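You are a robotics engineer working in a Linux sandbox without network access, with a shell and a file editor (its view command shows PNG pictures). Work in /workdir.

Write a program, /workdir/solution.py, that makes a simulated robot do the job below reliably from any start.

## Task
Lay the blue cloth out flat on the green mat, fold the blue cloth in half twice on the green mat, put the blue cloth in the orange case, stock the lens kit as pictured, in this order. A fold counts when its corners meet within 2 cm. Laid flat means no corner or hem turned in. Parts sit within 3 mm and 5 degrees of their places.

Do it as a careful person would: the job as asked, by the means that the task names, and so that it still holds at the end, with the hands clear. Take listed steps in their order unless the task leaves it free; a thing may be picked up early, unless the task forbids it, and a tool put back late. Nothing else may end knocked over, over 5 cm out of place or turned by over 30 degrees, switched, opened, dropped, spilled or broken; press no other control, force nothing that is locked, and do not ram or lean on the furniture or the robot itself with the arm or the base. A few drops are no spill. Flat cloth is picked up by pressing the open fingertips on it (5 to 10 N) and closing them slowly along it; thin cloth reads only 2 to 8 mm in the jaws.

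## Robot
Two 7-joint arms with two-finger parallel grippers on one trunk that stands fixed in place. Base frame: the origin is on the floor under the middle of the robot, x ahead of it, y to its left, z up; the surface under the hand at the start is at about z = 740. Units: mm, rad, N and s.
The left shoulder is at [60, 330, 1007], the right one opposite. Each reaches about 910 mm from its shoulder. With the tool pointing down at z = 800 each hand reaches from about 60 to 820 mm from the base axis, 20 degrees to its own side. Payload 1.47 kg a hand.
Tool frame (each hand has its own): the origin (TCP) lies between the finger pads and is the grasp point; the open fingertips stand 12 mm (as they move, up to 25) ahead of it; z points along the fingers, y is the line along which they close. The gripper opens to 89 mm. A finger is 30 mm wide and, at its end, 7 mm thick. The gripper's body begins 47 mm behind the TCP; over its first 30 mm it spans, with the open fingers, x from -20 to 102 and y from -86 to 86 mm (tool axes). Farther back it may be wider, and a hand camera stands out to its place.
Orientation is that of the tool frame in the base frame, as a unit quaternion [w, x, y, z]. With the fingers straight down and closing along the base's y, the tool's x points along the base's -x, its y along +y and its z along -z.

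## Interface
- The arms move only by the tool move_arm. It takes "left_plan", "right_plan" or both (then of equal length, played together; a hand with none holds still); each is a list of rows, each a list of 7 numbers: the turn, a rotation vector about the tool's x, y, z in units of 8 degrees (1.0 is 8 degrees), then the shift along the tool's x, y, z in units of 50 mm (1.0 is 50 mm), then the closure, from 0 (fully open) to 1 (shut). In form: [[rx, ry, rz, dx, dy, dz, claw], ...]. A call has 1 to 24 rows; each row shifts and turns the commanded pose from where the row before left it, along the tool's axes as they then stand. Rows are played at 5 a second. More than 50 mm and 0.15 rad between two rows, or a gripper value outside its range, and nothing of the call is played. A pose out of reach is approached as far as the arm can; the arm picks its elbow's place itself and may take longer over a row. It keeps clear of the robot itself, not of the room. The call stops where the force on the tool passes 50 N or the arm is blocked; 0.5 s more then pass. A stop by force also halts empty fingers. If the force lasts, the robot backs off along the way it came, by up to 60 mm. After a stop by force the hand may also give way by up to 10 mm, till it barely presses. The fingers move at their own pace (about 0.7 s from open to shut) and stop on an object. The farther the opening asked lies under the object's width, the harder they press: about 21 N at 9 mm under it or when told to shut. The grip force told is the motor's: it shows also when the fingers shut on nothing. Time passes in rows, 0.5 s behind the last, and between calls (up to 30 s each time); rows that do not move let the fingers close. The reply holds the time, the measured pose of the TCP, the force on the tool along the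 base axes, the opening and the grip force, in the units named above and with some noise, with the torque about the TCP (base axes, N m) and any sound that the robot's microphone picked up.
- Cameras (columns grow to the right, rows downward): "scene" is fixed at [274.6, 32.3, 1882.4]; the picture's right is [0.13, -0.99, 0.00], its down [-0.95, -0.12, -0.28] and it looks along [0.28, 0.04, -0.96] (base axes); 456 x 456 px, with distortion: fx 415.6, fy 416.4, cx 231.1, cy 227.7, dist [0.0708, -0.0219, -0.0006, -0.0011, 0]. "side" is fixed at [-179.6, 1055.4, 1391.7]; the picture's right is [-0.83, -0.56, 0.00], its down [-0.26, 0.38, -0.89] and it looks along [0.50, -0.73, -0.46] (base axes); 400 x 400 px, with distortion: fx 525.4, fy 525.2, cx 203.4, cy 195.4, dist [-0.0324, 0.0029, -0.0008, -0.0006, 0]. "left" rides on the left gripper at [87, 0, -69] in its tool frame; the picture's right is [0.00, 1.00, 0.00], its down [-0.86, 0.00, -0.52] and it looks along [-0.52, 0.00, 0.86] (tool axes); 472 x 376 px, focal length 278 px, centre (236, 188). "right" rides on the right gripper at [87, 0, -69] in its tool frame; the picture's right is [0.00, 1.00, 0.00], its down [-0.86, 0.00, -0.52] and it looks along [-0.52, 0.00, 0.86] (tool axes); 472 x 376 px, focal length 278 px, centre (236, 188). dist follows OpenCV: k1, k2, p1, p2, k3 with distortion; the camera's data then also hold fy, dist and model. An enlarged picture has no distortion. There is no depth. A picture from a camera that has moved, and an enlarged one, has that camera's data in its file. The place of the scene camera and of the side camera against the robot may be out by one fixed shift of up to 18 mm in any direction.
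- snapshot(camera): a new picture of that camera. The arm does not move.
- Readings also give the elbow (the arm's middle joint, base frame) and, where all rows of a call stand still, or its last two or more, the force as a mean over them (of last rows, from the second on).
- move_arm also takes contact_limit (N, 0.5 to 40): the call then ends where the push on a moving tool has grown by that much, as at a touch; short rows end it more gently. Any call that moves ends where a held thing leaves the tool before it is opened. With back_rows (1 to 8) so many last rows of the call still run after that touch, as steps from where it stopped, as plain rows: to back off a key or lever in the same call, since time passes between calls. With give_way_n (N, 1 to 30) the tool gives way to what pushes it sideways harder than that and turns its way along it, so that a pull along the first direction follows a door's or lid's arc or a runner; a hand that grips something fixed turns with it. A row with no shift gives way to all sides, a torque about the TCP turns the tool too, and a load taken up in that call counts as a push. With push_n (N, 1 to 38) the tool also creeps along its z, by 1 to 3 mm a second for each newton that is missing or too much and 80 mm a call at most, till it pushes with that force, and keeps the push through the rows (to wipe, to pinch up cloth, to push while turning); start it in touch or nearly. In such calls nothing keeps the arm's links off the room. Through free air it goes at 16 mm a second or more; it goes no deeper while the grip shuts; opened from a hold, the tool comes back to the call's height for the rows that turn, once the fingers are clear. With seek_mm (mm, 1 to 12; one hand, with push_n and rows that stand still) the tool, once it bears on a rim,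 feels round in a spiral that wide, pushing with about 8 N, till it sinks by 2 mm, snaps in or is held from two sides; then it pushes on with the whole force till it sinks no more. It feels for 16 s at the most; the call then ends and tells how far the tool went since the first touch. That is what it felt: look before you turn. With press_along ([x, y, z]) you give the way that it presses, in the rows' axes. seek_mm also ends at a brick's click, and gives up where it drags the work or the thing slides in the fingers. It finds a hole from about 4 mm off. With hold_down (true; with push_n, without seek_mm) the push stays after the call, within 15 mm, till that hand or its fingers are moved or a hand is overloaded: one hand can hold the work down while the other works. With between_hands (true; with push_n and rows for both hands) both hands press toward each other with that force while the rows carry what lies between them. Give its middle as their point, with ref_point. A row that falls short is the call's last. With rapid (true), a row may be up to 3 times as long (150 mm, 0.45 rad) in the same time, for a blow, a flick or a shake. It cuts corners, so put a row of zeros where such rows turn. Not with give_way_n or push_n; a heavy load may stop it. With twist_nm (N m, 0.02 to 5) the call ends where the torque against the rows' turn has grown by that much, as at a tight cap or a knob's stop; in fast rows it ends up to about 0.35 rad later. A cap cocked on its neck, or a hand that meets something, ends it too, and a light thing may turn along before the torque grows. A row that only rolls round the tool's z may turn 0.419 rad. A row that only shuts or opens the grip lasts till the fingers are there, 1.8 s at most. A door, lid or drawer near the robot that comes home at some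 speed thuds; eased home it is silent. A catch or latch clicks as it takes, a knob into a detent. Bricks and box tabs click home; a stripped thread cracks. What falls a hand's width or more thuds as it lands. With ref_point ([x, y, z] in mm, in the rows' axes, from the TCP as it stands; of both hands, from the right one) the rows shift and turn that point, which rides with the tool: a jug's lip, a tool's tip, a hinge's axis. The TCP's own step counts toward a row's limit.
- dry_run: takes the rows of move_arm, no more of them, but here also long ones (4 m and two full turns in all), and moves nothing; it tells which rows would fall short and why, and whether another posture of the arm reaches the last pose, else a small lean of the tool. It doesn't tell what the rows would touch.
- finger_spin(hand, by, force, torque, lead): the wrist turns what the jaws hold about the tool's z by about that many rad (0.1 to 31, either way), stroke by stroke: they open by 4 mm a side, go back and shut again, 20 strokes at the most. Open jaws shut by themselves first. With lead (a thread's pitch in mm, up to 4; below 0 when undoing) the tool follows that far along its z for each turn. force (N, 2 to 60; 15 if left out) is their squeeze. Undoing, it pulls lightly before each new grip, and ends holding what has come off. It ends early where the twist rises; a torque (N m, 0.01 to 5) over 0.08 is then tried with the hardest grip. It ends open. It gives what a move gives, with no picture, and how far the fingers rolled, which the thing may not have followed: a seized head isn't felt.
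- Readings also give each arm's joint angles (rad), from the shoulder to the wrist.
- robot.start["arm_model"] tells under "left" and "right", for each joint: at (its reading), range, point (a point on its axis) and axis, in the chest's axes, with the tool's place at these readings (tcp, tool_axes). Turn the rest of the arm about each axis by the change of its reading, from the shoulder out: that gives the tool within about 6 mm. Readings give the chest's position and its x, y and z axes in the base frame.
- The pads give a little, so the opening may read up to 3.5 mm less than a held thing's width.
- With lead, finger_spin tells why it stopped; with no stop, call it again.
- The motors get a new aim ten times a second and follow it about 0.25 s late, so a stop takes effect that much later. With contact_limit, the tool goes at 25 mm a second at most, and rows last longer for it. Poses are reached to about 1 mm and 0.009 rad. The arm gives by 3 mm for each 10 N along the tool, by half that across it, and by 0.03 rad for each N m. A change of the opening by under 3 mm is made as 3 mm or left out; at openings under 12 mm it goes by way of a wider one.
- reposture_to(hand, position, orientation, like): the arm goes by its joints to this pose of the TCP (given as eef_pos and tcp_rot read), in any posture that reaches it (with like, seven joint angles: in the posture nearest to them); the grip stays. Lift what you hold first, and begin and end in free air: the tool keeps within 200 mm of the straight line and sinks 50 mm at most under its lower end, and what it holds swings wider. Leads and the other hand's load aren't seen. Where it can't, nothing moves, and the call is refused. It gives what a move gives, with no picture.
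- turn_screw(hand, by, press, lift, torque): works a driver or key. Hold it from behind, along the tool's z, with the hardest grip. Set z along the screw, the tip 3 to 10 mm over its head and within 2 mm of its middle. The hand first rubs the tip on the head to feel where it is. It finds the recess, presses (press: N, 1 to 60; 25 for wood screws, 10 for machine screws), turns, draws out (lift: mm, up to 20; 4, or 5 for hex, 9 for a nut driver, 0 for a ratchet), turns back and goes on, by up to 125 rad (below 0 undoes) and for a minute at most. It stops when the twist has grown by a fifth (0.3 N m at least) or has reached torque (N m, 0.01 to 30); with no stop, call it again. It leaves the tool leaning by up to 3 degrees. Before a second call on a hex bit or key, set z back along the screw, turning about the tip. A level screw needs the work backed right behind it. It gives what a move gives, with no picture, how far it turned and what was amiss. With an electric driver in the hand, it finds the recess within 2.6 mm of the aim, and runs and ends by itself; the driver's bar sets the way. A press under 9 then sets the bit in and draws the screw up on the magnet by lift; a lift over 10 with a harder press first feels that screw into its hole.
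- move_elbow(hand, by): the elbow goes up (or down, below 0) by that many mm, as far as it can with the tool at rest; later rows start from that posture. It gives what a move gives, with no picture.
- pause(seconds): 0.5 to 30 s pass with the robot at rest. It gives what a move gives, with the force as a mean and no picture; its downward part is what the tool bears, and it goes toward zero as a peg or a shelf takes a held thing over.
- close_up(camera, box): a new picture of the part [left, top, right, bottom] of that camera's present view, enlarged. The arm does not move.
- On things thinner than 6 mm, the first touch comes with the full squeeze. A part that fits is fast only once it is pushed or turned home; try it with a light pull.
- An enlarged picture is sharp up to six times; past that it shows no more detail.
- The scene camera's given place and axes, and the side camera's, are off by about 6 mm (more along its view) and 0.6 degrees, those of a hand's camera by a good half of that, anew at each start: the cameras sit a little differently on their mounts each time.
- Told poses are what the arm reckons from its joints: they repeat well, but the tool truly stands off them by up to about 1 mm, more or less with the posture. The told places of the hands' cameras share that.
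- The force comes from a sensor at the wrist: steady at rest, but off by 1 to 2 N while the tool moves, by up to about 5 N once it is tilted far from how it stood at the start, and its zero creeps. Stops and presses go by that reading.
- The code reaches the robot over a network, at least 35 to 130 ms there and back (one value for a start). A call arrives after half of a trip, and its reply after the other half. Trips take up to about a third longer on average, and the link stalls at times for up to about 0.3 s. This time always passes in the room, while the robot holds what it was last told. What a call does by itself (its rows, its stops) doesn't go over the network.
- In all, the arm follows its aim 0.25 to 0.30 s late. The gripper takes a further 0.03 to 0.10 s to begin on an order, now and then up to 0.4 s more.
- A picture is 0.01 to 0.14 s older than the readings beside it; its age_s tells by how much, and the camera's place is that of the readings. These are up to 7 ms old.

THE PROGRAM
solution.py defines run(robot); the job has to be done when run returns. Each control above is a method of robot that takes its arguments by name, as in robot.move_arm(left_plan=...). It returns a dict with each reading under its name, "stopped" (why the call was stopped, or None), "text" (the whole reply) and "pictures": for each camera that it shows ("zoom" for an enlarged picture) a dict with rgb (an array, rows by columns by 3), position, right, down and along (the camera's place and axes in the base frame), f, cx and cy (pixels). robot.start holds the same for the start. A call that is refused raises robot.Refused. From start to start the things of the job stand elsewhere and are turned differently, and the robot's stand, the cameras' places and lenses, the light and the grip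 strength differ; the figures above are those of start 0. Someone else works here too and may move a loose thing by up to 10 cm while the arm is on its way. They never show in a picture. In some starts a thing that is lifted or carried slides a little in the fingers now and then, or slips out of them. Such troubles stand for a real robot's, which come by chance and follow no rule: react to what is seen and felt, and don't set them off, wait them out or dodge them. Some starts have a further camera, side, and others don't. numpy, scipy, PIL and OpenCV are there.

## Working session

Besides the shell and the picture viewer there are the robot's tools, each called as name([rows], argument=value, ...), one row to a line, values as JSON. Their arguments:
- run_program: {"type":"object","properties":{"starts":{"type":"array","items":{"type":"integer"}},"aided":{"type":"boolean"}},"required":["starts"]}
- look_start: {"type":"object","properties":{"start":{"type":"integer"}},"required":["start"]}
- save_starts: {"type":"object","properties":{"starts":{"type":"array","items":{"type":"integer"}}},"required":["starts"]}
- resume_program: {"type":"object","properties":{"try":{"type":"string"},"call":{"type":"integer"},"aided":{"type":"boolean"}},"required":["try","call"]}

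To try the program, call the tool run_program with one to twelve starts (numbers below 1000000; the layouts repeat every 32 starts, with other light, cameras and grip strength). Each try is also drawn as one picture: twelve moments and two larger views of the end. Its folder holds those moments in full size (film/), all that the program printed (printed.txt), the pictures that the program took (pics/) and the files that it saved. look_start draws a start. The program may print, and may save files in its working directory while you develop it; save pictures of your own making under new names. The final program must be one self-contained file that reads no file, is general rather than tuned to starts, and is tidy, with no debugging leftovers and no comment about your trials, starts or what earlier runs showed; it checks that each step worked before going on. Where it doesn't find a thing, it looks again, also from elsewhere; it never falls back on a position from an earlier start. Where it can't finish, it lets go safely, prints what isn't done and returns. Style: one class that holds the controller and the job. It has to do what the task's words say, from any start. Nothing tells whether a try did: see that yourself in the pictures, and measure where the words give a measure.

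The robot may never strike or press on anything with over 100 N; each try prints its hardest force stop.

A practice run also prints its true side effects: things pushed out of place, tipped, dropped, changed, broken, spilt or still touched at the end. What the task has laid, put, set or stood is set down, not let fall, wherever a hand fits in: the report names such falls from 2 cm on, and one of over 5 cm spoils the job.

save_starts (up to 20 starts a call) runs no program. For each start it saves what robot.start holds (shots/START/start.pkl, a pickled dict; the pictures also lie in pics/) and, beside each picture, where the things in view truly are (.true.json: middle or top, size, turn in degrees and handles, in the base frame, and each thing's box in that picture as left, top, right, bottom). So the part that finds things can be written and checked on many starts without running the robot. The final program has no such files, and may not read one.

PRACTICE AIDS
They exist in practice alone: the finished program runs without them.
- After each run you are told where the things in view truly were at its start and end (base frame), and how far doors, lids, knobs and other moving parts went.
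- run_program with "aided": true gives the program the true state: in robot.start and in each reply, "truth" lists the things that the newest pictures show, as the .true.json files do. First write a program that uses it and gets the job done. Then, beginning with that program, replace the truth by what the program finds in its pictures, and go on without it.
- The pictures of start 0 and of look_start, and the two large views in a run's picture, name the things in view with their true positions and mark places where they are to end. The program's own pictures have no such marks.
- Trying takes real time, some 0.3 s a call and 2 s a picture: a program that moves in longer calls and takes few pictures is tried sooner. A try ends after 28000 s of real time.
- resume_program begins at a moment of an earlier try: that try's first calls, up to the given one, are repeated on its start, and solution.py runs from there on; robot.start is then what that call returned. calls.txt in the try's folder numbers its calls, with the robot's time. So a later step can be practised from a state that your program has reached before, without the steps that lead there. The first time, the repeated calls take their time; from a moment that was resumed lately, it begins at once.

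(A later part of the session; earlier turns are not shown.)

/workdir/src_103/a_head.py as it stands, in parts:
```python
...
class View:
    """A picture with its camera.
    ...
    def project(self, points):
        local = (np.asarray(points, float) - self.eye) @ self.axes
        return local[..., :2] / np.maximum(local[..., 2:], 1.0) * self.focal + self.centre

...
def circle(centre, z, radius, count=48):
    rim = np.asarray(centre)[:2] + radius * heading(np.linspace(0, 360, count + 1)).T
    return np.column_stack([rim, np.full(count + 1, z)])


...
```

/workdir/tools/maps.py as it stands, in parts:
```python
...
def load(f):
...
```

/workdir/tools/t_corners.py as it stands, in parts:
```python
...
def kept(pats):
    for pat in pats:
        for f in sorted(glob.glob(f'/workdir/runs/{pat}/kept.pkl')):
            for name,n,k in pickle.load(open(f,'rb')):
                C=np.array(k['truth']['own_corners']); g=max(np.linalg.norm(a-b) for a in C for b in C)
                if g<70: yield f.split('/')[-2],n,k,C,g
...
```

```bash
cd /workdir && cat tools/t_folds.py && cat tools/t_layers.py && grep -n "def tgaps" -A6 tools/lib.py && python3 tools/t_folds.py 103
```

```text
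import re,glob,ast,sys,numpy as np
for d in sorted(glob.glob('runs/*_start*')):
    if int(d[5:8])<int(sys.argv[1]): continue
    try: L=open(d+'/log.txt').read().split('\n')
    except: continue
    out=[];last=None
    for i,l in enumerate(L):
        if l in('## fold_once','## fold_again','## put_in_case'):
            last=l[3:]
            if l=='## fold_once' and out: print(d[5:],*out); out=[]
        if l.startswith('## note clamp'): out.append('clamp %.1f'%(float(l.split()[3])/10))
        if l.startswith('## LOOK') and last:
            g=ast.literal_eval(re.search(r'gaps (\[.*?\])',l)[1]); s=ast.literal_eval(re.search(r'sides (\[.*?\])',l)[1]); b=re.search(r' gap (\d+)',l)[1]; top=l.split()[-1]
            c=ast.literal_eval(re.search(r'(\[\[.*\]\])',L[i+1])[1]) if 'corners' in L[i+1] else None
            if last=='fold_once':
                ex=''
                if c:
                    c=np.array(c); R=c[c[:,1]<0]; Lf=c[c[:,1]>0]
                    if len(R)==2: R=R[np.argsort(R[:,2])]; Lf=Lf[np.argsort(Lf[:,2])]; ex='R%s L%s'%(str((R[1]-R[0]).tolist()).replace(' ',''),str((Lf[1]-Lf[0]).tolist()).replace(' ',''))
                out.append('| F %d,%d %dx%d b%s t%s %s'%(g[0],g[1],min(s),max(s),b,top[:-2],ex))
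            else: out.append('| %s <%d> %dx%d=%d b%s'%('G' if last=='fold_again' else 'C',g[-1],min(s),max(s),sum(s),b))
            last=None
    if out: print(d[5:],*out)
import re,glob,ast,sys,numpy as np
A={'F':[],'G':[],'C':[]}
for d in sorted(glob.glob('runs/*_start*')):
    if int(d[5:8])<int(sys.argv[1]): continue
    try: L=open(d+'/log.txt').read().split('\n')
    except: continue
    order=None;last=None;C=None;out=[]
    for i,l in enumerate(L):
        m=re.search(r'(close_up|snapshot) (\[\[.*\]\])',l)
        if m: C=np.array(ast.literal_eval(m[2]))
        if l=='## fold_once' and C is not None:
            c=C[:,:2]-C[:,:2].mean(0); f=lambda v:int(np.argmax(c@v))
            order=[f([1,1.]),f([-1,1.]),f([-1,-1.]),f([1,-1.])]  # bottom to top after both folds
        if l in('## fold_once','## fold_again','## put_in_case'): last={'## fold_once':'F','## fold_again':'G','## put_in_case':'C'}[l]
        if l.startswith('## corners') and last and order:
            c=np.array(ast.literal_eval(re.search(r'(\[\[.*\]\])',l)[1]),float)[order]
            if last=='F': c[:2,:2]-=c[:2,:2].mean(0); c[2:,:2]-=c[2:,:2].mean(0)
            else: c[:,:2]-=c[:,:2].mean(0)
            c[:,2]-=c[:,2].min(); A[last].append(c); out.append(last+str(c.round().astype(int).tolist()).replace(' ','').replace('],[',' ')); last=None
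    if out: print(d[5:],*out)
for k in A:
    print(k,len(A[k]),'median',np.median(A[k],0).round().tolist())
1:def tgaps(j):
2-    C=np.array(j.T['blue cloth']['own_corners']); return sorted(int(np.linalg.norm(C[a]-C[b])) for a in range(4) for b in range(a))
3-def sides(cl): b=cl.box(); return np.round([dist(b[0],b[1]),dist(b[1],b[2])]).tolist()
4-def side(j): j.act('close_up',camera='side',box=getattr(j,"sb",[20,110,220,310]))
5-def cl_loc(j,name,F):
6-    j.act('snapshot',camera='scene'); C=np.array(j.T['blue cloth']['own_corners']); L=np.c_[F.local(C),C[:,2]-740]
7-    j.log('##',name,np.round(L-[*L.mean(0)[:2],0]).astype(int).tolist(),'mean',L.mean(0)[:2].round(),'max',tgaps(j)[-1],'top',j.T['blue cloth']['top_z']-740); return tgaps(j)[-1]
103_start68 | F 25,38 163x307 b21 t16 R[35,-15,5] L[-10,20,13]
103_start68 | F 8,14 150x301 b8 t14 R[-6,-6,12] L[-8,-1,0] clamp 2.4 | G <20> 150x155=305 b9 | C <21> 148x148=296 b13
103_start69 | F 6,6 150x302 b6 t10 R[-4,4,2] L[3,5,2] clamp 2.9 | G <17> 151x156=307 b15 | C <21> 153x158=311 b25 | C <23> 151x158=309 b17
103_start70 | F 4,5 151x304 b7 t13 R[0,-5,0] L[3,-1,4] clamp 3.1 | G <10> 150x156=306 b7 | C <11> 149x154=303 b20 | C <12> 147x153=300 b25
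103_start80 | F 4,5 150x299 b5 t7 R[4,2,2] L[5,0,1] clamp 2.1 | G <22> 147x163=310 b11
103_start80 | F 6,20 149x299 b5 t15 R[0,14,15] L[3,4,4] clamp 3.2 | G <24> 145x158=303 b11 | C <13> 149x152=301 b10
103_start87 | F 3,12 150x297 b5 t15 R[4,10,7] L[-3,1,1] clamp 2.4 | G <20> 149x162=311 b11
103_start88 | F 1,6 150x300 b5 t7 R[1,5,3] L[-1,1,1] clamp 2.6 | G <13> 145x157=302 b7 | C <19> 146x153=299 b16
103_start89 | F 8,11 150x298 b10 t16 R[-6,0,10] L[-6,3,6] clamp 2.2 | G <28> 151x156=307 b15
103_start90 | F 7,8 148x302 b6 t11 R[5,-8,1] L[4,7,0] clamp 2.5 | G <14> 146x158=304 b10 | C <11> 150x151=301 b10
103_start91 | F 6,11 148x301 b6 t13 R[-3,2,11] L[4,5,0] clamp 2.3 | G <18> 149x156=305 b10 | C <18> 149x152=301 b13
103_start93 | F 4,13 149x302 b8 t13 R[2,-4,1] L[6,-1,12] clamp 2.9 | G <14> 155x155=310 b20 | C <14> 153x161=314 b27 | C <17> 148x150=298 b19
103_start94 | F 17,22 150x304 b12 t14 R[17,-8,12] L[-16,8,2] clamp 2.6 | G <15> 149x150=299 b8 | C <20> 150x151=301 b14
103_start96 | F 16,18 150x302 b7 t18 R[-16,-5,6] L[5,5,15] clamp 2.3 | G <17> 149x153=302 b7 | C <21> 147x151=298 b25
```

```bash
cd /workdir && for d in runs/103_*; do echo $d; grep -h "TELL" $d/log.txt | cut -c9-150; done
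```

```text
runs/103_start68
Handling the cloth: the left hand did not get to [626. 162. 817.].
The cloth does not lie neatly folded: it is opened again.
Handling the cloth: the hem is out of the right hand's reach.
Handling the cloth: the hem is out of the right hand's reach.
Handling the cloth: the right hand did not get to [685.  28. 788.].
Handling the cloth: the left hand did not get to [627. 162. 818.].
runs/103_start69
Handling the cloth: the fingers did not get all the layers.
The cloth does not lie neatly folded: it is opened again.
runs/103_start70
Handling the cloth: the left hand did not get to [626. 160. 817.].
Handling the cloth: the fingers did not get all the layers.
runs/103_start80
Handling the cloth: stopped in row 9 (left hand): the held thing left the tool; the commanded pose is now the measured one.
The cloth does not lie neatly folded: it is opened again.
Stocking the kit: the pocket microscope is not in the fingers.
runs/103_start87
Making room: the pocket microscope is not in the fingers.
The cloth does not lie neatly folded: it is opened again.
runs/103_start88
runs/103_start89
Making room: the pocket microscope is not in the fingers.
runs/103_start90
Handling the cloth: the left hand did not get to [626. 163. 817.].
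Stocking the kit: stopped in row 1 (right hand): the held thing left the tool; the commanded pose is now the measured one.
runs/103_start91
The cloth does not lie neatly folded: it is opened again.
runs/103_start93
Handling the cloth: the cloth is out of reach.
Handling the cloth: the right hand does not hold the cloth.
Handling the cloth: the right hand did not get to [731. 135. 792.].
Handling the cloth: the right hand did not get to [718. 127. 792.].
Handling the cloth: the left hand did not get to [626. 161. 818.].
Handling the cloth: the fingers did not get all the layers.
runs/103_start94
runs/103_start96
```

```bash
cd /workdir && python3 tools/t_layers.py 100; python3 tools/t_folds.py 99 | grep -v ^103
```

```text
102_start71 F[[-1,-2,1 1,2,5 0,0,1 0,0,0]] G[[8,0,0 10,3,0 -9,0,0 -8,-2,1]] F[[-2,4,2 2,-4,2 0,0,11 0,0,0]] F[[16,4,6 -16,-4,1 2,-4,13 -2,4,0]]
102_start72 F[[-2,-3,0 2,3,6 -8,5,0 8,-5,3]] F[[-2,-3,0 2,3,11 0,3,9 0,-3,4]] G[[6,-3,0 9,9,2 -12,-7,0 -3,0,6]] F[[-2,-1,5 2,1,5 0,2,2 0,-2,0]] G[[-2,-2,0 6,4,1 -10,-3,2 6,2,2]] C[[-4,1,0 4,5,0 -5,-3,2 4,-2,3]]
102_start74 F[[-3,-7,0 3,7,0 0,6,2 0,-6,1]] F[[0,2,4 0,-2,5 2,-1,13 -2,1,0]] G[[3,3,0 4,6,0 -9,-3,5 3,-6,12]] C[[-3,2,0 0,6,0 -5,-2,6 8,-6,10]]
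102_start92 F[[0,2,1 0,-2,1 2,3,10 -2,-3,0]] G[[2,-2,0 0,0,0 1,-1,4 -2,3,10]] C[[-18,0,0 -15,-4,1 16,0,2 16,4,8]] F[[0,0,1 0,0,1 0,2,11 0,-2,0]] G[[-2,147,0 -3,147,1 2,-147,11 4,-147,0]]
103_start68 F[[5,-10,7 -5,10,20 -18,8,0 18,-8,5]] F[[4,0,11 -4,0,11 -3,-3,12 3,3,0]] G[[3,0,0 -4,4,0 -9,0,9 10,-4,14]] C[[0,2,0 -5,4,0 -5,2,6 9,-6,13]]
103_start69 F[[-2,-2,1 2,2,3 -2,2,2 2,-2,0]] G[[0,-8,0 4,-4,1 -6,4,0 2,8,0]] C[[1,-12,0 4,-4,0 -5,8,0 1,8,1]] C[[0,-13,0 7,-4,0 -6,10,0 0,8,1]]
103_start70 F[[-2,0,0 2,0,4 0,-2,0 0,2,0]] G[[3,0,0 4,4,1 -5,2,2 -2,-6,5]] C[[1,2,0 2,4,2 -4,2,3 0,-6,6]] C[[-5,-1,0 -2,4,3 2,2,3 6,-6,5]]
103_start80 F[[-2,0,3 2,0,4 2,1,2 -2,-1,0]] G[[5,0,0 12,4,1 -9,-3,7 -9,-1,9]] F[[-2,-2,1 2,2,5 0,7,15 0,-7,0]] G[[2,-2,0 2,4,1 -6,-10,3 3,8,19]] C[[0,-2,0 2,4,1 -2,-2,12 2,1,9]]
103_start87 F[[2,0,0 -2,0,1 2,5,14 -2,-5,7]] G[[5,1,0 6,8,1 -8,-7,0 -4,-1,6]]
103_start88 F[[0,0,0 0,0,1 0,2,6 0,-2,3]] G[[4,-1,0 5,4,0 -6,-5,0 -4,3,8]] C[[1,1,0 2,5,0 -2,-4,17 -1,-3,18]]
103_start89 F[[-3,2,25 3,-2,19 -3,0,10 3,0,0]] G[[-2,4,8 10,10,0 -15,-4,5 7,-11,14]]
103_start90 F[[-2,-4,0 2,4,0 -2,4,0 2,-4,1]] G[[-1,-6,0 2,0,0 -8,2,2 6,5,0]] C[[-2,-4,1 2,2,0 -2,1,11 2,0,6]]
103_start91 F[[-2,-2,6 2,2,6 -2,1,11 2,-1,0]] G[[1,-6,0 5,0,0 -7,2,0 0,4,15]] C[[0,-1,0 4,3,0 -2,0,17 -1,-3,16]]
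103_start93 F[[-3,0,0 3,0,12 -1,2,7 1,-2,8]] G[[4,-6,0 2,-1,1 -2,6,5 -4,2,6]] C[[5,-4,0 3,0,1 -2,6,6 -7,-2,8]] C[[0,-8,0 4,-2,5 -1,8,3 -3,2,4]]
103_start94 F[[-8,4,8 8,-4,6 8,-4,12 -8,4,0]] G[[-8,2,1 7,2,0 4,3,0 -4,-8,3]] C[[-11,6,3 4,5,0 8,-3,1 0,-8,2]]
103_start96 F[[-2,-2,0 2,2,15 -8,-2,11 8,2,5]] G[[-1,-6,0 1,4,2 -7,-2,9 8,2,1]] C[[-8,-8,0 -4,2,6 0,2,4 11,3,0]]
F 24 median [[-2.0, -0.0, 1.0], [2.0, 0.0, 5.0], [0.0, 2.0, 10.0], [0.0, -2.0, 0.0]]
G 19 median [[2.0, -1.0, 0.0], [4.0, 4.0, 1.0], [-7.0, -2.0, 2.0], [0.0, 0.0, 6.0]]
C 16 median [[-0.0, -1.0, 0.0], [2.0, 3.0, 0.0], [-2.0, 1.0, 4.0], [1.0, -2.0, 6.0]]
099_start43 | F 8,12 150x305 b7 t11 R[-1,11,6] L[1,7,3] clamp 2.9 | G <14> 152x156=308 b10 | C <14> 150x151=301 b12
099_start44 | F 3,22 149x298 b10 t16 R[4,10,20] L[0,3,1] clamp 3.6 | G <30> 149x160=309 b14
099_start45 | F 9,20 149x306 b12 t15 R[16,-12,1] L[2,8,4] clamp 2.3 | G <35> 159x165=324 b21 | C <34> 161x161=322 b18
099_start46 | F 10,11 150x305 b7 t11 R[0,10,4] L[4,9,5] clamp 2.3 | G <15> 149x152=301 b8 | C <10> 148x151=299 b11
099_start50 | F 4,5 150x298 b7 t8 R[0,2,4] L[0,5,1] clamp 2.5 | G <12> 149x158=307 b9 | C <15> 152x153=305 b16
102_start71 | F 1,5 149x301 b8 t10 R[1,-1,1] L[2,3,4] clamp 2.5 | G <19> 148x164=312 b13
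102_start71 | F 7,11 151x299 b17 t26 R[0,1,11] L[3,-7,0]
102_start71 | F 15,34 161x302 b18 t16 R[4,-7,13] L[32,9,5]
102_start72 | F 9,20 151x306 b11 t15 R[17,-10,3] L[4,6,6]
102_start72 | F 8,13 149x302 b4 t12 R[0,6,5] L[5,6,11] clamp 3.2 | G <26> 149x164=313 b13
102_start72 | F 3,5 150x299 b6 t10 R[1,3,2] L[-4,-2,0] clamp 2.3 | G <18> 149x157=306 b10 | C <12> 148x151=299 b8
102_start74 | F 10,15 153x308 b16 t18 R[1,11,1] L[-6,-14,0]
102_start74 | F 5,13 150x297 b8 t10 R[3,-2,13] L[1,-5,1] clamp 3.2 | G <17> 149x159=308 b11 | C <17> 148x149=297 b13
102_start92 | F 3,12 150x300 b7 t10 R[3,6,10] L[-1,-3,0] clamp 2.0 | G <11> 151x151=302 b6 | C <35> 150x173=323 b23
102_start92 | F 1,11 151x300 b7 t12 R[1,4,11] L[-1,0,0] clamp 2.4 | G <293> 148x300=448 b21
```

```bash
cd /workdir && cat src/f_look.py
```

```text
    # ------------------------------------------------------------------------------ looking

    def calibrate(self, hand):
        """Find how a hand's camera sits and how it sees colours."""
        for x, y in ((560, 200), (520, 80), (600, 280), (500, 260)):
            self.move(**{hand: self.way_to(hand, tip_pose((x, SIDE[hand] * y), 230, 0, 45))})
            picture = self.shoot(hand)
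            self.cameras[hand] = find_mount(picture), find_green(picture)
            if all(found is not None for found in self.cameras[hand]):
                return self.park(hand)
        raise Trouble(f"the {hand} camera does not show the fingers and the mat")

    def shoot(self, hand, box=None):
        """A picture from a hand's camera, or a part of it enlarged, once the arm has come to rest."""
        self.act("pause", seconds=0.5)
        if box is None:
            return self.act("snapshot", camera=hand)["pictures"][hand]
        return self.act("close_up", camera=hand, box=[int(v) for v in box])["pictures"]["zoom"]

    def picture(self, hand, box=None):
        return View(self.shoot(hand, box), *self.cameras[hand])

    def zoom(self, hand, point, height):
        """An enlarged picture of a point that high above the table."""
        lens = self.robot.start["pictures"][hand]
        half, size = np.array([75, 60]), np.array(lens["rgb"].shape[1::-1])
        ray = (([*point, TABLE + height] - self.pose(hand)[:3]) @ self.axes(hand) - CAMERA_IN_TOOL) @ CAMERA_AXES
        middle = np.clip(size / 2 + lens["f"] * ray[:2] / ray[2], half, size - half)
        return self.picture(hand, [*(middle - half), *(middle + half)])

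    def look_down(self, hand, point, height, yaw):
        """A picture of the table round a point, from above it or from as near as the arm gets."""
        self.opening[hand] = FULL_OPENING
        if self.wound_up(hand):
            self.park(hand)
        back = unit(SHOULDER[hand][:2] - point)
        for retreat in range(0, 400, 20):
            pose = camera_pose(point + retreat * back, height, yaw, 19 + np.degrees(np.arctan2(retreat, height)))
            if reach_margin(hand, pose) > 25:
                break
        self.move(within=80, **{hand: self.way_to(hand, pose)})
        return self.picture(hand, [84, 0, 388, FINGER_ROW])

    def look_from(self, hand, eye, height, point):
        """A picture of a point of the table, with the hand's camera that high above `eye`."""
        self.opening[hand] = FULL_OPENING
        tilt = 22 + np.degrees(np.arctan2(dist(eye, point), height))
        self.move(**{hand: self.way_to(hand, camera_pose(eye, height, bearing(point - eye), tilt))})
        return self.picture(hand)

    def overview(self, hand, y):
        """A picture of the table's whole depth round that y."""
        self.opening[hand] = FULL_OPENING
        self.move(within=80, **{hand: self.way_to(hand, camera_pose((440, y), 560, 0, 33))})
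        return self.picture(hand)

    def search(self, name, find, sure, views):
        """Look over the table from one place after another, adding to the views, till `find` is sure of a thing."""
        area = (self.front + 200, (self.right_edge + self.left_edge) / 2), (260, (self.left_edge - self.right_edge) / 2 + 80)
        finds, places = [find(view, *area) for view in views], [-230, 20, -520, -110, -370]
        while not finds or max(score for _, score in finds) < sure:
            if not places:
                raise Trouble(f"the {name} is not to be seen")
            views.append(self.overview("right", places.pop(0)))
            finds.append(find(views[-1], *area))
        return max(finds, key=lambda found: found[1])[0]

    def search_case(self, views):
        self.case = self.search("case", find_case, 1.5, views)

    def search_part(self, part, views):
        try:
            self.parts[part] = self.search(part.name, partial(self.spot, part, False), 0.98, views)
        except Trouble:
            self.parts[part] = self.search(part.name, partial(self.spot, part, True), 0.6, views).centre

    def ground(self, part, lying, points):
        """How high above the table a part rests at these points: on the mat, the cloth, the foam or in a hole."""
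        level = np.where(self.case.local(points)[..., 0] > FOAM_EDGE, FOAM_TOP, ON_CLOTH) * (self.case.outside(points, *CASE_HALF) < 0)
        for other in () if lying else PARTS:
            sunk = np.linalg.norm(points - self.hole(other), axis=-1) < other.hole_radius - part.radius + 6
            level = np.where(sunk, CASE_FLOOR, level)
        return level

    def spot(self, part, lying, view, middle, half):
        """The likeliest place in a view for a standing or a lying part, and how sure that is."""
        taken = [(point, other.radius + 8) for other, point in self.parts.items() if other != part]
        taken += [(point, 25) for point in self.empty_places]

        def possible(level, points):
            fits = (self.ground(part, lying, points) == level) & (points > [self.front + 5, self.right_edge - 90 * (not lying)]).all(1)
            return np.all([fits, *(np.linalg.norm(points - point, axis=1) > room for point, room in taken)], 0)

        levels = [0.0] + [CASE_FLOOR, ON_CLOTH, FOAM_TOP][lying:] * bool(self.case.outside(middle, *CASE_HALF) < np.max(half))
        find = find_fallen if lying else find_part
        return max((find(view, part, middle, half, level, partial(possible, level)) for level in levels), key=lambda found: found[1])

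    def survey(self):
        """Find the mat, what stands on it, and the cloth."""
        views = [self.overview("left", 330)]
        self.park("left")
        views += [self.overview("right", y) for y in (-60, -400)]
        plans = [view.plan((560, 0), (320, 760), step=2) for view in views]
        plan, green = plans[0], np.any([plan.match(GREEN) > 0.5 for plan in plans], 0)
        mat = next(iter(plan.patches(green, 100000)), None)
        if mat is None:
            raise Trouble("the mat is not to be seen")
        rows, columns = mat[mat.any(1)], mat[:, mat.any(0)]
        self.front, self.right_edge = plan.world([np.median(rows.argmax(1)), np.percentile(columns.argmax(0), 25)])
        self.left_edge = plan.world([0, len(mat) - 1 - np.percentile(columns[::-1].argmax(0), 25)])[1]
        blue = np.any([plan.match(BLUE) > 0.5 for plan in plans], 0)
        taken = cv2.morphologyEx((plan.inside(self.mat(0)) & ~green & ~blue).astype(np.uint8), cv2.MORPH_OPEN, np.ones((31, 31)))
        self.search_case(views)
        self.obstacles = np.vstack([plan.points(cv2.morphologyEx(taken, cv2.MORPH_GRADIENT, np.ones((2, 2))))[::4],
                                    border(self.case.corners(*CASE_HALF), 20)])
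        for part in PARTS:
            self.search_part(part, views)
        return self.see_cloth(views[0], (600, 270), (320, 420))

    def mat(self, margin):
        """The corners of the mat's near part, moved inward by a margin."""
        x, y = (self.front + margin, self.front + 600), (self.right_edge + margin, self.left_edge - margin)
        return np.array([(x[0], y[0]), (x[1], y[0]), (x[1], y[1]), (x[0], y[1])])

    def see_cloth(self, view, middle, half):
        plan = view.plan(middle, half)
        plan.seen &= plan.inside(self.mat(0) + [[-500, 10], [0, 10], [0, 500], [-500, 500]]) | plan.inside(self.case.corners(*CASE_HALF))
        return Cloth(plan)

    # ------------------------------------------------------------------------------ planning

    def choose_work_place(self):
        """Where on the mat the flat cloth is to lie: clear of other things, and in reach of both hands."""
        options = []
        for angle in range(-40, 1, 5):
            half = CLOTH_SIDE / 2 * np.abs(heading(angle)).sum()
            for x in self.front + half + np.array([25, 50, 75]):
                for y in np.arange(self.left_edge - half - 40, -50, -15):
                    frame = Frame(np.array([x, y]), angle)
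                    room = frame.outside(self.obstacles, CLOTH_SIDE / 2, CLOTH_SIDE / 2).min() - 45
                    if room < -30:
                        break
                    lean, reach = self.lean_for("right", angle + 90, frame.at(135, -132), frame.at(-120, -132))
                    reach = min(reach, self.lean_for("left", angle + 90, frame.at(135, 132))[1], 25)
                    score = (reach - 0.1 * lean - 0.15 * abs(angle) + min(room, 0.05 * room, 3) + 0.05 * (x - half)
                             - 0.05 * abs(y - 160) - 0.15 * max(y + 290 - self.left_edge, 0))
                    options.append((score, frame))
        if not options:
            raise Trouble("there is no room for the cloth on the mat")
        return max(options, key=lambda option: option[0])[1]

    def strip_place(self, brink):
        """The middle of the hems of the once folded cloth, which lies so that one corner overhangs the brink."""
        return Frame(brink.at(-CLOTH_SIDE / 2 * heading(self.SLANT)[1] - self.OVERHANG, 0), self.SLANT)

    def choose_brink(self):
        """The place on the table's front edge at which the cloth is folded."""
        def merit(brink):
            strip, y = self.strip_place(brink), brink.centre[1]
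            room = Frame(strip.at(CLOTH_SIDE / 4, 0), strip.angle).outside(self.obstacles, CLOTH_SIDE / 4, CLOTH_SIDE / 2).min()
            return min(room, 30) - 0.1 * abs(y - 85) - 0.2 * max(self.compartment().at(-200, 0)[1] - y, 0)

        return max((Frame(np.array([self.front - 10, y]), 0) for y in np.arange(self.left_edge - 170, 20, -10)), key=merit)

    def compartment(self):
        return Frame(self.case.at(COMPARTMENT, 0), nearest(self.case.angle, -90, 90))

    def course(self, start, crab):
        """The places and heights through which the fingers tow the folded cloth into the case, if it trails that much askew."""
        floor = self.compartment()
        goal = Frame(floor.centre, np.clip(bearing(floor.centre - start.at(-TRAIL, 0)) + crab, floor.angle + 39, floor.angle + 50))
        course = [(place, self.TOW_HEIGHT) for place in trailing(start, Frame(goal.at(75 - self.BITE, 0), goal.angle - crab))[1:]]
        return course + [(Frame(goal.at(ahead - self.BITE, 0), goal.angle), height) for ahead, height in ((100, 50), (116, 14))]

    def out_of_the_way(self, points, cloth):
        """How far points lie outside the room that the cloth and the hands on it will take."""
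        strip = self.strip_place(self.brink)
        start = Frame(strip.at(CLOTH_SIDE / 2, 0) - self.BITE * heading(strip.angle - 45), strip.angle - 45)
        towed = [Frame(place.centre - 61 * heading(place.angle + crab), place.angle + crab + 45).outside(points, 75, 75) - 30
                 for crab in (0, 2 * self.CRAB) for place, _ in self.course(start, crab)[:-2]]
        return np.min([Frame(self.work.at(-170, 165), self.work.angle).outside(points, 400, 400), *towed,
                       Frame(self.brink.at(70, 175), 0).outside(points, 200, 380), gaps(points, cloth.outline) - 130], 0)
```

```bash
cd /workdir && cat tools/t_tow.py; for d in runs/10[23]_*; do echo $d; grep -A14 "note krab" $d/log.txt | grep -E "krab|corners|follow|slip" | cut -c1-220; done
```

```text
import re,glob,ast,sys,numpy as np
for d in sorted(glob.glob('runs/*_start*')):
    if int(d[5:8])<int(sys.argv[1]): continue
    try: L=open(d+'/log.txt').read().split('\n')
    except: continue
    for i,l in enumerate(L):
        if l!='## put_in_case': continue
        seg=L[i+1:i+30]; R=lambda l:(ast.literal_eval(re.search(r'R(\[.*?\])',l)[1]),float(re.search(r'R\[.*?w([\d.]+)',l)[1]))
        a=[k for k,x in enumerate(seg) if 'move<pinch<scoop' in x]; e=[k for k,x in enumerate(seg) if 'set_jaws<slip_off' in x]
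        if not a or not e: continue
        c=[x for x in seg[e[0]:] if 'close_up [[' in x]; lk=[x for x in seg[e[0]:] if 'LOOK' in x]; cs=[x for x in seg[e[0]:] if '## corners' in x]
        if not c: continue
        T=np.array(ast.literal_eval(re.search(r'(\[\[.*\]\])',c[0])[1])); p0,w=R(seg[a[0]]); p1,_=R(seg[e[0]]); pm,_=R(seg[e[0]-2]); v=np.array(p1[:2])-T.mean(0)[:2]
        u=np.array(p1[:2])-p0[:2]
        print(d[5:],'w',w,'tilt',p0[4],'start',p0[3]-90,'mean travel %.0f len %.0f'%(np.degrees(np.arctan2(u[1],u[0])),np.hypot(*u)),'end',p1[3]-90,'tail %.0f'%np.degrees(np.arctan2(v[1],v[0])),'crab %.0f'%(np.degrees(np.arctan2(v[1],v[0]))-p1[3]+90),'d %.0f'%np.hypot(*v),'z',T[:,2].max()-740,re.search(r'gaps \[.*?(\d+)\]',lk[0])[1] if lk else '',cs[0].split('case')[-1] if cs else '')
runs/102_start71
runs/102_start72
## note krab -1.84
496 t1194 move<follow<tow R[610, -149, 80, 40, 0, 0] F[0, 0, 0] w2.3 q[-0.0, 0.5, 0.4, -0.3, -0.2] 
497 t1197 move<follow<tow R[677, -165, 14, 53, 0, 0] F[0, 0, 1] w2.3 q[-0.0, 0.8, 0.4, -0.4, -0.5] 
498 t1198 set_jaws<slip_off<put_in_case R[677, -165, 14, 53, 0, 0] F[0, 0, 0] w24.4 q[-0.0, 0.8, 0.4, -0.4, -0.5] 
499 t1199 move<slip_off<put_in_case R[676, -166, 59, 53, 0, 0] F[0, 0, 0] w24.4 q[-0.0, 0.8, 0.4, -0.3, -0.5] 
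## corners [[-65, 74, 6], [-74, 66, 8], [-65, 67, 9], [-73, 70, 6]] Frame(centre=array([ 613.3, -117.2]), angle=7.526489660139944) case [-7.  -5.5]
runs/102_start74
## note krab 11.11
526 t1306 move<follow<tow R[621, -251, 80, 19, 0, 0] F[0, 0, 0] w2.4 q[-2.2, -0.7, 2.1, 0.7, -0.6] 
527 t1308 move<follow<tow R[641, -286, 15, 30, 0, 0] F[-2, 0, 3] w2.8 q[-2.4, -0.9, 2.3, 0.8, -0.9] 
528 t1309 set_jaws<slip_off<put_in_case R[641, -287, 13, 30, 0, 0] F[0, 0, 0] w23.7 q[-2.4, -0.9, 2.3, 0.8, -0.9] 
529 t1310 move<slip_off<put_in_case R[641, -286, 58, 30, 0, 0] F[0, 0, 0] w23.7 q[-2.3, -0.8, 2.2, 0.7, -0.9] 
## corners [[-74, 66, 5], [-63, 59, 15], [-76, 63, 11], [-71, 70, 5]] Frame(centre=array([ 603.5, -228. ]), angle=-14.036334364773737) case [ 3.5 -0.7]
runs/102_start92
## note krab -3.68
276 t699 move<follow<tow R[749, -90, 26, 41, 16, 0] F[0, 0, 0] w2.0 q[-0.1, 1.1, 0.8, -0.7, -0.1] 
277 t700 move<follow<tow R[752, -94, 15, 42, 16, 0] F[1, 1, 2] w2.0 q[-0.1, 1.1, 0.8, -0.7, -0.1] 
278 t702 set_jaws<slip_off<put_in_case R[752, -94, 14, 41, 16, 0] F[0, 0, 0] w24.0 q[-0.1, 1.1, 0.8, -0.8, -0.1] 
279 t703 move<slip_off<put_in_case R[742, -102, 57, 42, 16, 0] F[0, 0, 0] w24.0 q[-0.2, 1.0, 0.8, -0.7, -0.1] 
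## corners [[-51, 69, 8], [-51, 73, 14], [-85, 69, 6], [-82, 65, 7]] Frame(centre=array([700.2, -34.1]), angle=-1.1155778704285524) case [-6.6 -4.7]
runs/103_start68
## note krab 19.32
446 t1069 move<follow<tow R[705, -231, 70, 30, 0, 0] F[0, 0, 0] w2.8 q[-2.4, -1.0, 2.2, 0.8, -0.8] 
447 t1071 move<follow<tow R[728, -255, 15, 43, 0, 0] F[-1, 0, 3] w2.8 q[-2.5, -1.1, 2.3, 0.8, -1.0] 
448 t1072 set_jaws<slip_off<put_in_case R[728, -255, 13, 43, 0, 0] F[0, 0, 0] w24.0 q[-2.5, -1.1, 2.3, 0.8, -1.0] 
449 t1073 move<slip_off<put_in_case R[727, -254, 59, 43, 0, 0] F[0, 0, 0] w24.0 q[-2.5, -1.1, 2.3, 0.8, -1.0] 
## corners [[-70, 71, 5], [-75, 73, 5], [-75, 71, 11], [-61, 63, 18]] Frame(centre=array([ 682.9, -211. ]), angle=0.0) case [7.8 4.4]
runs/103_start69
## note krab 2.32
220 t506 move<follow<tow R[557, -243, 80, 20, 0, 0] F[0, 1, 0] w2.4 q[-0.3, 0.3, 0.5, -0.2, -0.0] 
221 t509 move<follow<tow R[630, -367, 15, 29, 0, 0] F[-1, 1, 0] w2.9 q[-0.4, 0.6, 0.4, -0.3, -0.4] 
222 t510 set_jaws<slip_off<put_in_case R[630, -367, 14, 30, 0, 0] F[0, 1, 0] w23.6 q[-0.4, 0.6, 0.4, -0.3, -0.4] 
223 t512 move<slip_off<put_in_case R[630, -367, 60, 30, 0, 0] F[0, 0, 0] w23.6 q[-0.4, 0.5, 0.4, -0.3, -0.4] 
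## corners [[-72, 75, 6], [-78, 77, 5], [-65, 63, 5], [-72, 54, 5]] Frame(centre=array([ 606.6, -312.7]), angle=-13.494767400522406) case [ 5.6 13.4]
runs/103_start70
## note krab -4.78
190 t434 move<follow<tow R[716, -185, 80, 50, 4, 0] F[0, 0, 0] w2.5 q[-2.3, -1.1, 2.0, 1.0, -1.1] 
191 t436 move<follow<tow R[746, -214, 16, 45, 4, 0] F[0, -1, 1] w2.8 q[-2.5, -1.3, 2.1, 1.1, -1.0] 
192 t437 set_jaws<slip_off<put_in_case R[746, -214, 15, 45, 4, 0] F[0, -1, 0] w23.5 q[-2.5, -1.3, 2.1, 1.1, -1.0] 
193 t438 move<slip_off<put_in_case R[743, -216, 60, 45, 4, 0] F[0, -1, 0] w23.5 q[-2.5, -1.2, 2.0, 1.1, -1.0] 
## corners [[-77, 69, 5], [-66, 64, 10], [-70, 72, 8], [-74, 74, 8]] Frame(centre=array([ 700.5, -170.7]), angle=2.9731241387327003) case [7.5 4.7]
runs/103_start80
## note krab 16.22
358 t852 move<follow<tow R[613, -229, 81, 24, 0, 0] F[0, 0, 1] w5.1 q[-0.3, 0.5, 0.5, -0.3, -0.0] 
359 t854 move<follow<tow R[639, -291, 16, 35, 0, 0] F[0, 0, 1] w5.1 q[-0.3, 0.7, 0.5, -0.4, -0.3] 
360 t855 set_jaws<slip_off<put_in_case R[639, -291, 16, 35, 0, 0] F[0, 0, 1] w24.3 q[-0.3, 0.7, 0.5, -0.4, -0.3] 
361 t856 move<slip_off<put_in_case R[639, -291, 60, 35, 0, 0] F[0, 0, 0] w24.3 q[-0.4, 0.6, 0.5, -0.4, -0.3] 
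## corners [[-66, 70, 14], [-68, 67, 5], [-66, 73, 6], [-70, 67, 17]] Frame(centre=array([ 584.7, -238. ]), angle=-5.009397711556069) case [  8.4 -11.3]
runs/103_start87
runs/103_start88
## note krab 21.99
201 t448 move<follow<tow R[633, -219, 79, 26, 0, 0] F[0, 0, 0] w5.8 q[-2.2, -0.8, 2.2, 0.7, -0.7] 
202 t450 move<follow<tow R[664, -247, 14, 48, 0, 0] F[-1, 0, 2] w5.8 q[-2.4, -0.9, 2.4, 0.7, -1.1] 
203 t451 set_jaws<slip_off<put_in_case R[664, -247, 13, 48, 0, 0] F[0, 0, 0] w23.7 q[-2.4, -0.9, 2.4, 0.7, -1.1] 
204 t452 move<slip_off<put_in_case R[664, -246, 58, 49, 0, 0] F[0, 0, 0] w23.7 q[-2.4, -0.8, 2.3, 0.6, -1.1] 
## corners [[-66, 74, 5], [-70, 65, 22], [-69, 66, 23], [-67, 70, 5]] Frame(centre=array([ 598.3, -210.4]), angle=8.338162816453703) case [ 11.1 -12.3]
runs/103_start89
## note krab 1.44
572 t1370 move<follow<tow R[643, -206, 60, 40, 0, 0] F[0, 0, -1] w3.0 q[-0.3, 0.7, 0.6, -0.4, -0.2] 
573 t1372 move<follow<tow R[659, -223, 14, 41, 0, 0] F[-1, 0, 0] w3.0 q[-0.3, 0.8, 0.6, -0.5, -0.2] 
574 t1372 set_jaws<slip_off<put_in_case R[659, -224, 14, 41, 0, 0] F[0, 0, 0] w24.1 q[-0.3, 0.8, 0.6, -0.5, -0.2] 
575 t1374 move<slip_off<put_in_case R[659, -224, 58, 41, 0, 0] F[0, 0, 0] w24.1 q[-0.3, 0.7, 0.6, -0.5, -0.3] 
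runs/103_start90
## note krab 17.77
218 t464 move<follow<tow R[687, -249, 80, 24, 0, 0] F[-1, 0, 0] w5.6 q[-2.3, -1.0, 2.1, 0.9, -0.7] 
219 t468 move<follow<tow R[750, -353, 14, 43, 0, 0] F[0, 0, 0] w5.3 q[-2.7, -1.2, 2.2, 0.9, -1.1] 
220 t469 set_jaws<slip_off<put_in_case R[750, -353, 14, 43, 0, 0] F[0, -1, 0] w24.4 q[-2.7, -1.2, 2.2, 0.9, -1.1] 
221 t470 move<slip_off<put_in_case R[750, -353, 59, 43, 0, 0] F[0, -1, -1] w24.4 q[-2.7, -1.2, 2.2, 0.9, -1.1] 
## corners [[-62, 72, 19], [-66, 68, 14], [-62, 74, 13], [-66, 73, 24]] Frame(centre=array([ 685.3, -314.8]), angle=10.901010127291812) case [ 12.4 -16.7]
runs/103_start91
## note krab 22.03
214 t520 move<follow<tow R[627, -184, 15, 48, 0, 0] F[0, 0, 2] w3.6 q[-0.2, 0.7, 0.6, -0.5, -0.3] 
215 t521 set_jaws<slip_off<put_in_case R[626, -184, 14, 48, 0, 0] F[0, 0, 0] w23.6 q[-0.2, 0.7, 0.6, -0.5, -0.3] 
216 t522 move<slip_off<put_in_case R[626, -184, 60, 48, 0, 0] F[0, 0, 0] w23.6 q[-0.3, 0.6, 0.6, -0.4, -0.3] 
## corners [[-68, 68, 21], [-67, 70, 5], [-63, 74, 5], [-69, 71, 22]] Frame(centre=array([ 564.5, -150.3]), angle=12.128483918697228) case [14.  -9.1]
runs/103_start93
## note krab -0.34
700 t1774 move<follow<tow R[678, -234, 80, 33, 0, 0] F[0, 1, 1] w2.3 q[-2.3, -1.0, 2.0, 0.9, -0.9] 
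701 t1777 move<follow<tow R[750, -268, 15, 48, 0, 0] F[0, 1, 2] w2.3 q[-2.6, -1.2, 2.2, 1.0, -1.1] 
702 t1778 set_jaws<slip_off<put_in_case R[751, -268, 15, 48, 0, 0] F[0, 0, 1] w24.4 q[-2.6, -1.3, 2.2, 1.0, -1.1] 
703 t1780 move<slip_off<put_in_case R[751, -268, 60, 48, 0, 0] F[0, 1, 1] w24.4 q[-2.6, -1.2, 2.1, 0.9, -1.1] 
## corners [[-70, 72, 8], [-65, 61, 10], [-69, 55, 5], [-72, 66, 9]] Frame(centre=array([ 703.6, -219.5]), angle=1.4010084618743548) case [1.  3.7]
runs/103_start94
## note krab 8.67
229 t512 move<follow<tow R[605, -265, 79, 20, 0, 0] F[-1, 0, -1] w3.2 q[-2.2, -0.7, 2.2, 0.7, -0.7] 
230 t515 move<follow<tow R[682, -361, 14, 39, 0, 0] F[-1, 0, 1] w3.2 q[-2.6, -0.9, 2.4, 0.7, -1.1] 
231 t516 set_jaws<slip_off<put_in_case R[682, -361, 13, 39, 0, 0] F[-1, 0, -1] w24.3 q[-2.6, -0.9, 2.4, 0.7, -1.1] 
232 t518 move<slip_off<put_in_case R[682, -361, 58, 39, 0, 0] F[-1, 0, 0] w24.3 q[-2.6, -0.9, 2.3, 0.7, -1.1] 
## corners [[-59, 63, 7], [-67, 58, 8], [-78, 72, 9], [-63, 71, 6]] Frame(centre=array([ 643. , -309.4]), angle=-2.2065371449798405) case [2.9 5. ]
runs/103_start96
## note krab 4.79
315 t828 move<follow<tow R[671, -189, 14, 36, 0, 0] F[-2, 0, 1] w3.2 q[-2.3, -1.0, 2.3, 0.8, -0.8] 
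316 t829 set_jaws<slip_off<put_in_case R[671, -189, 13, 37, 0, 0] F[-1, 0, 0] w24.4 q[-2.3, -1.0, 2.3, 0.8, -0.8] 
317 t830 move<slip_off<put_in_case R[671, -189, 59, 37, 0, 0] F[-1, 0, -1] w24.4 q[-2.3, -0.9, 2.2, 0.8, -0.8] 
## corners [[-77, 62, 7], [-58, 73, 7], [-69, 72, 11], [-73, 72, 13]] Frame(centre=array([ 632.4, -140.2]), angle=-10.32190198935642) case [7.5 3.9]
```

```bash
cd /workdir; ls -la runs/*/kept.pkl | awk '$5>300000{print $5,$9}' | tail -40; ls tools
```

```text
4282950 runs/089_start3/kept.pkl
3241311 runs/093_start17/kept.pkl
3230396 runs/093_start20/kept.pkl
3230349 runs/093_start21/kept.pkl
3231402 runs/093_start22/kept.pkl
3230682 runs/095_start41/kept.pkl
base.py
bundle.pkl
cm.py
data.py
dev.py
exp_book_edge.py
exp_collect.py
exp_drop.py
exp_edgegrab.py
exp_fold1_edge.py
exp_fold1_over.py
exp_fold2_drape.py
exp_full.py
exp_kit.py
exp_knock.py
exp_tab.py
kin.py
layouts.py
lg.sh
lib.py
maps.py
mk.sh
mont.py
old_lib.py
pm.sh
show.sh
t_area.py
t_bundle.py
t_c.py
t_case.py
t_col.py
t_corners.py
t_drawn.py
t_f.py
t_f1.py
t_fall.py
t_finger.py
t_flat.py
t_folds.py
t_g.py
t_g2.py
t_g3.py
t_hem.py
t_hem2.py
t_hole.py
t_kit.py
t_layers.py
t_looks.py
t_plan.py
t_r.py
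t_regrip.py
t_regrip2.py
t_regrip3.py
t_room.py
t_slide.py
t_tow.py
t_unf.py
t_w.py
t_work.py
v.sh
vis.py
```

```bash
cd /workdir && cat > tools/t_z.py <<'E'
import sys,pickle,glob,numpy as np,cv2
sys.path.insert(0,'.'); import solution as S
rows=[]
for f in ['089_start3','093_start17','093_start20','093_start21','093_start22','095_start41']:
    for name,n,k in pickle.load(open('runs/%s/kept.pkl'%f,'rb')):
        if not k.get('pics'): continue
        ims=[]
        for p in k['pics'][1:]:
            v=S.View(p,*p['cam']); im=p['rgb'][:,:,::-1].astype(np.float32); im=np.clip(im*(200/np.percentile(im,98)),0,255).astype(np.uint8).copy()
            for c in k['truth']['own_corners']: cv2.circle(im,tuple(int(x) for x in v.project(c)),3,(0,0,255),1)
            ims.append(cv2.resize(im,(400,320),interpolation=cv2.INTER_AREA))
        print(f,n,[p['rgb'].shape for p in k['pics']]); rows.append(np.hstack(ims))
rows=[r for r in rows if r.shape==rows[0].shape][:8]
cv2.imwrite('view/a.png',np.vstack([np.hstack(rows[i:i+2]) for i in range(0,len(rows)-1,2)]))
E
python3 tools/t_z.py
```

```text
093_start17 243 [(376, 472, 3), (376, 472, 3), (376, 472, 3)]
093_start17 267 [(376, 472, 3), (376, 472, 3), (376, 472, 3)]
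093_start20 284 [(376, 472, 3), (376, 472, 3), (376, 472, 3)]
093_start20 308 [(376, 472, 3), (376, 472, 3), (376, 472, 3)]
093_start21 289 [(376, 472, 3), (376, 472, 3), (376, 472, 3)]
093_start21 313 [(376, 472, 3), (376, 472, 3), (376, 472, 3)]
093_start22 228 [(376, 472, 3), (376, 472, 3), (376, 472, 3)]
093_start22 253 [(376, 472, 3), (376, 472, 3), (376, 472, 3)]
095_start41 196 [(376, 472, 3), (376, 472, 3), (376, 472, 3)]
095_start41 220 [(376, 472, 3), (376, 472, 3), (376, 472, 3)]
```

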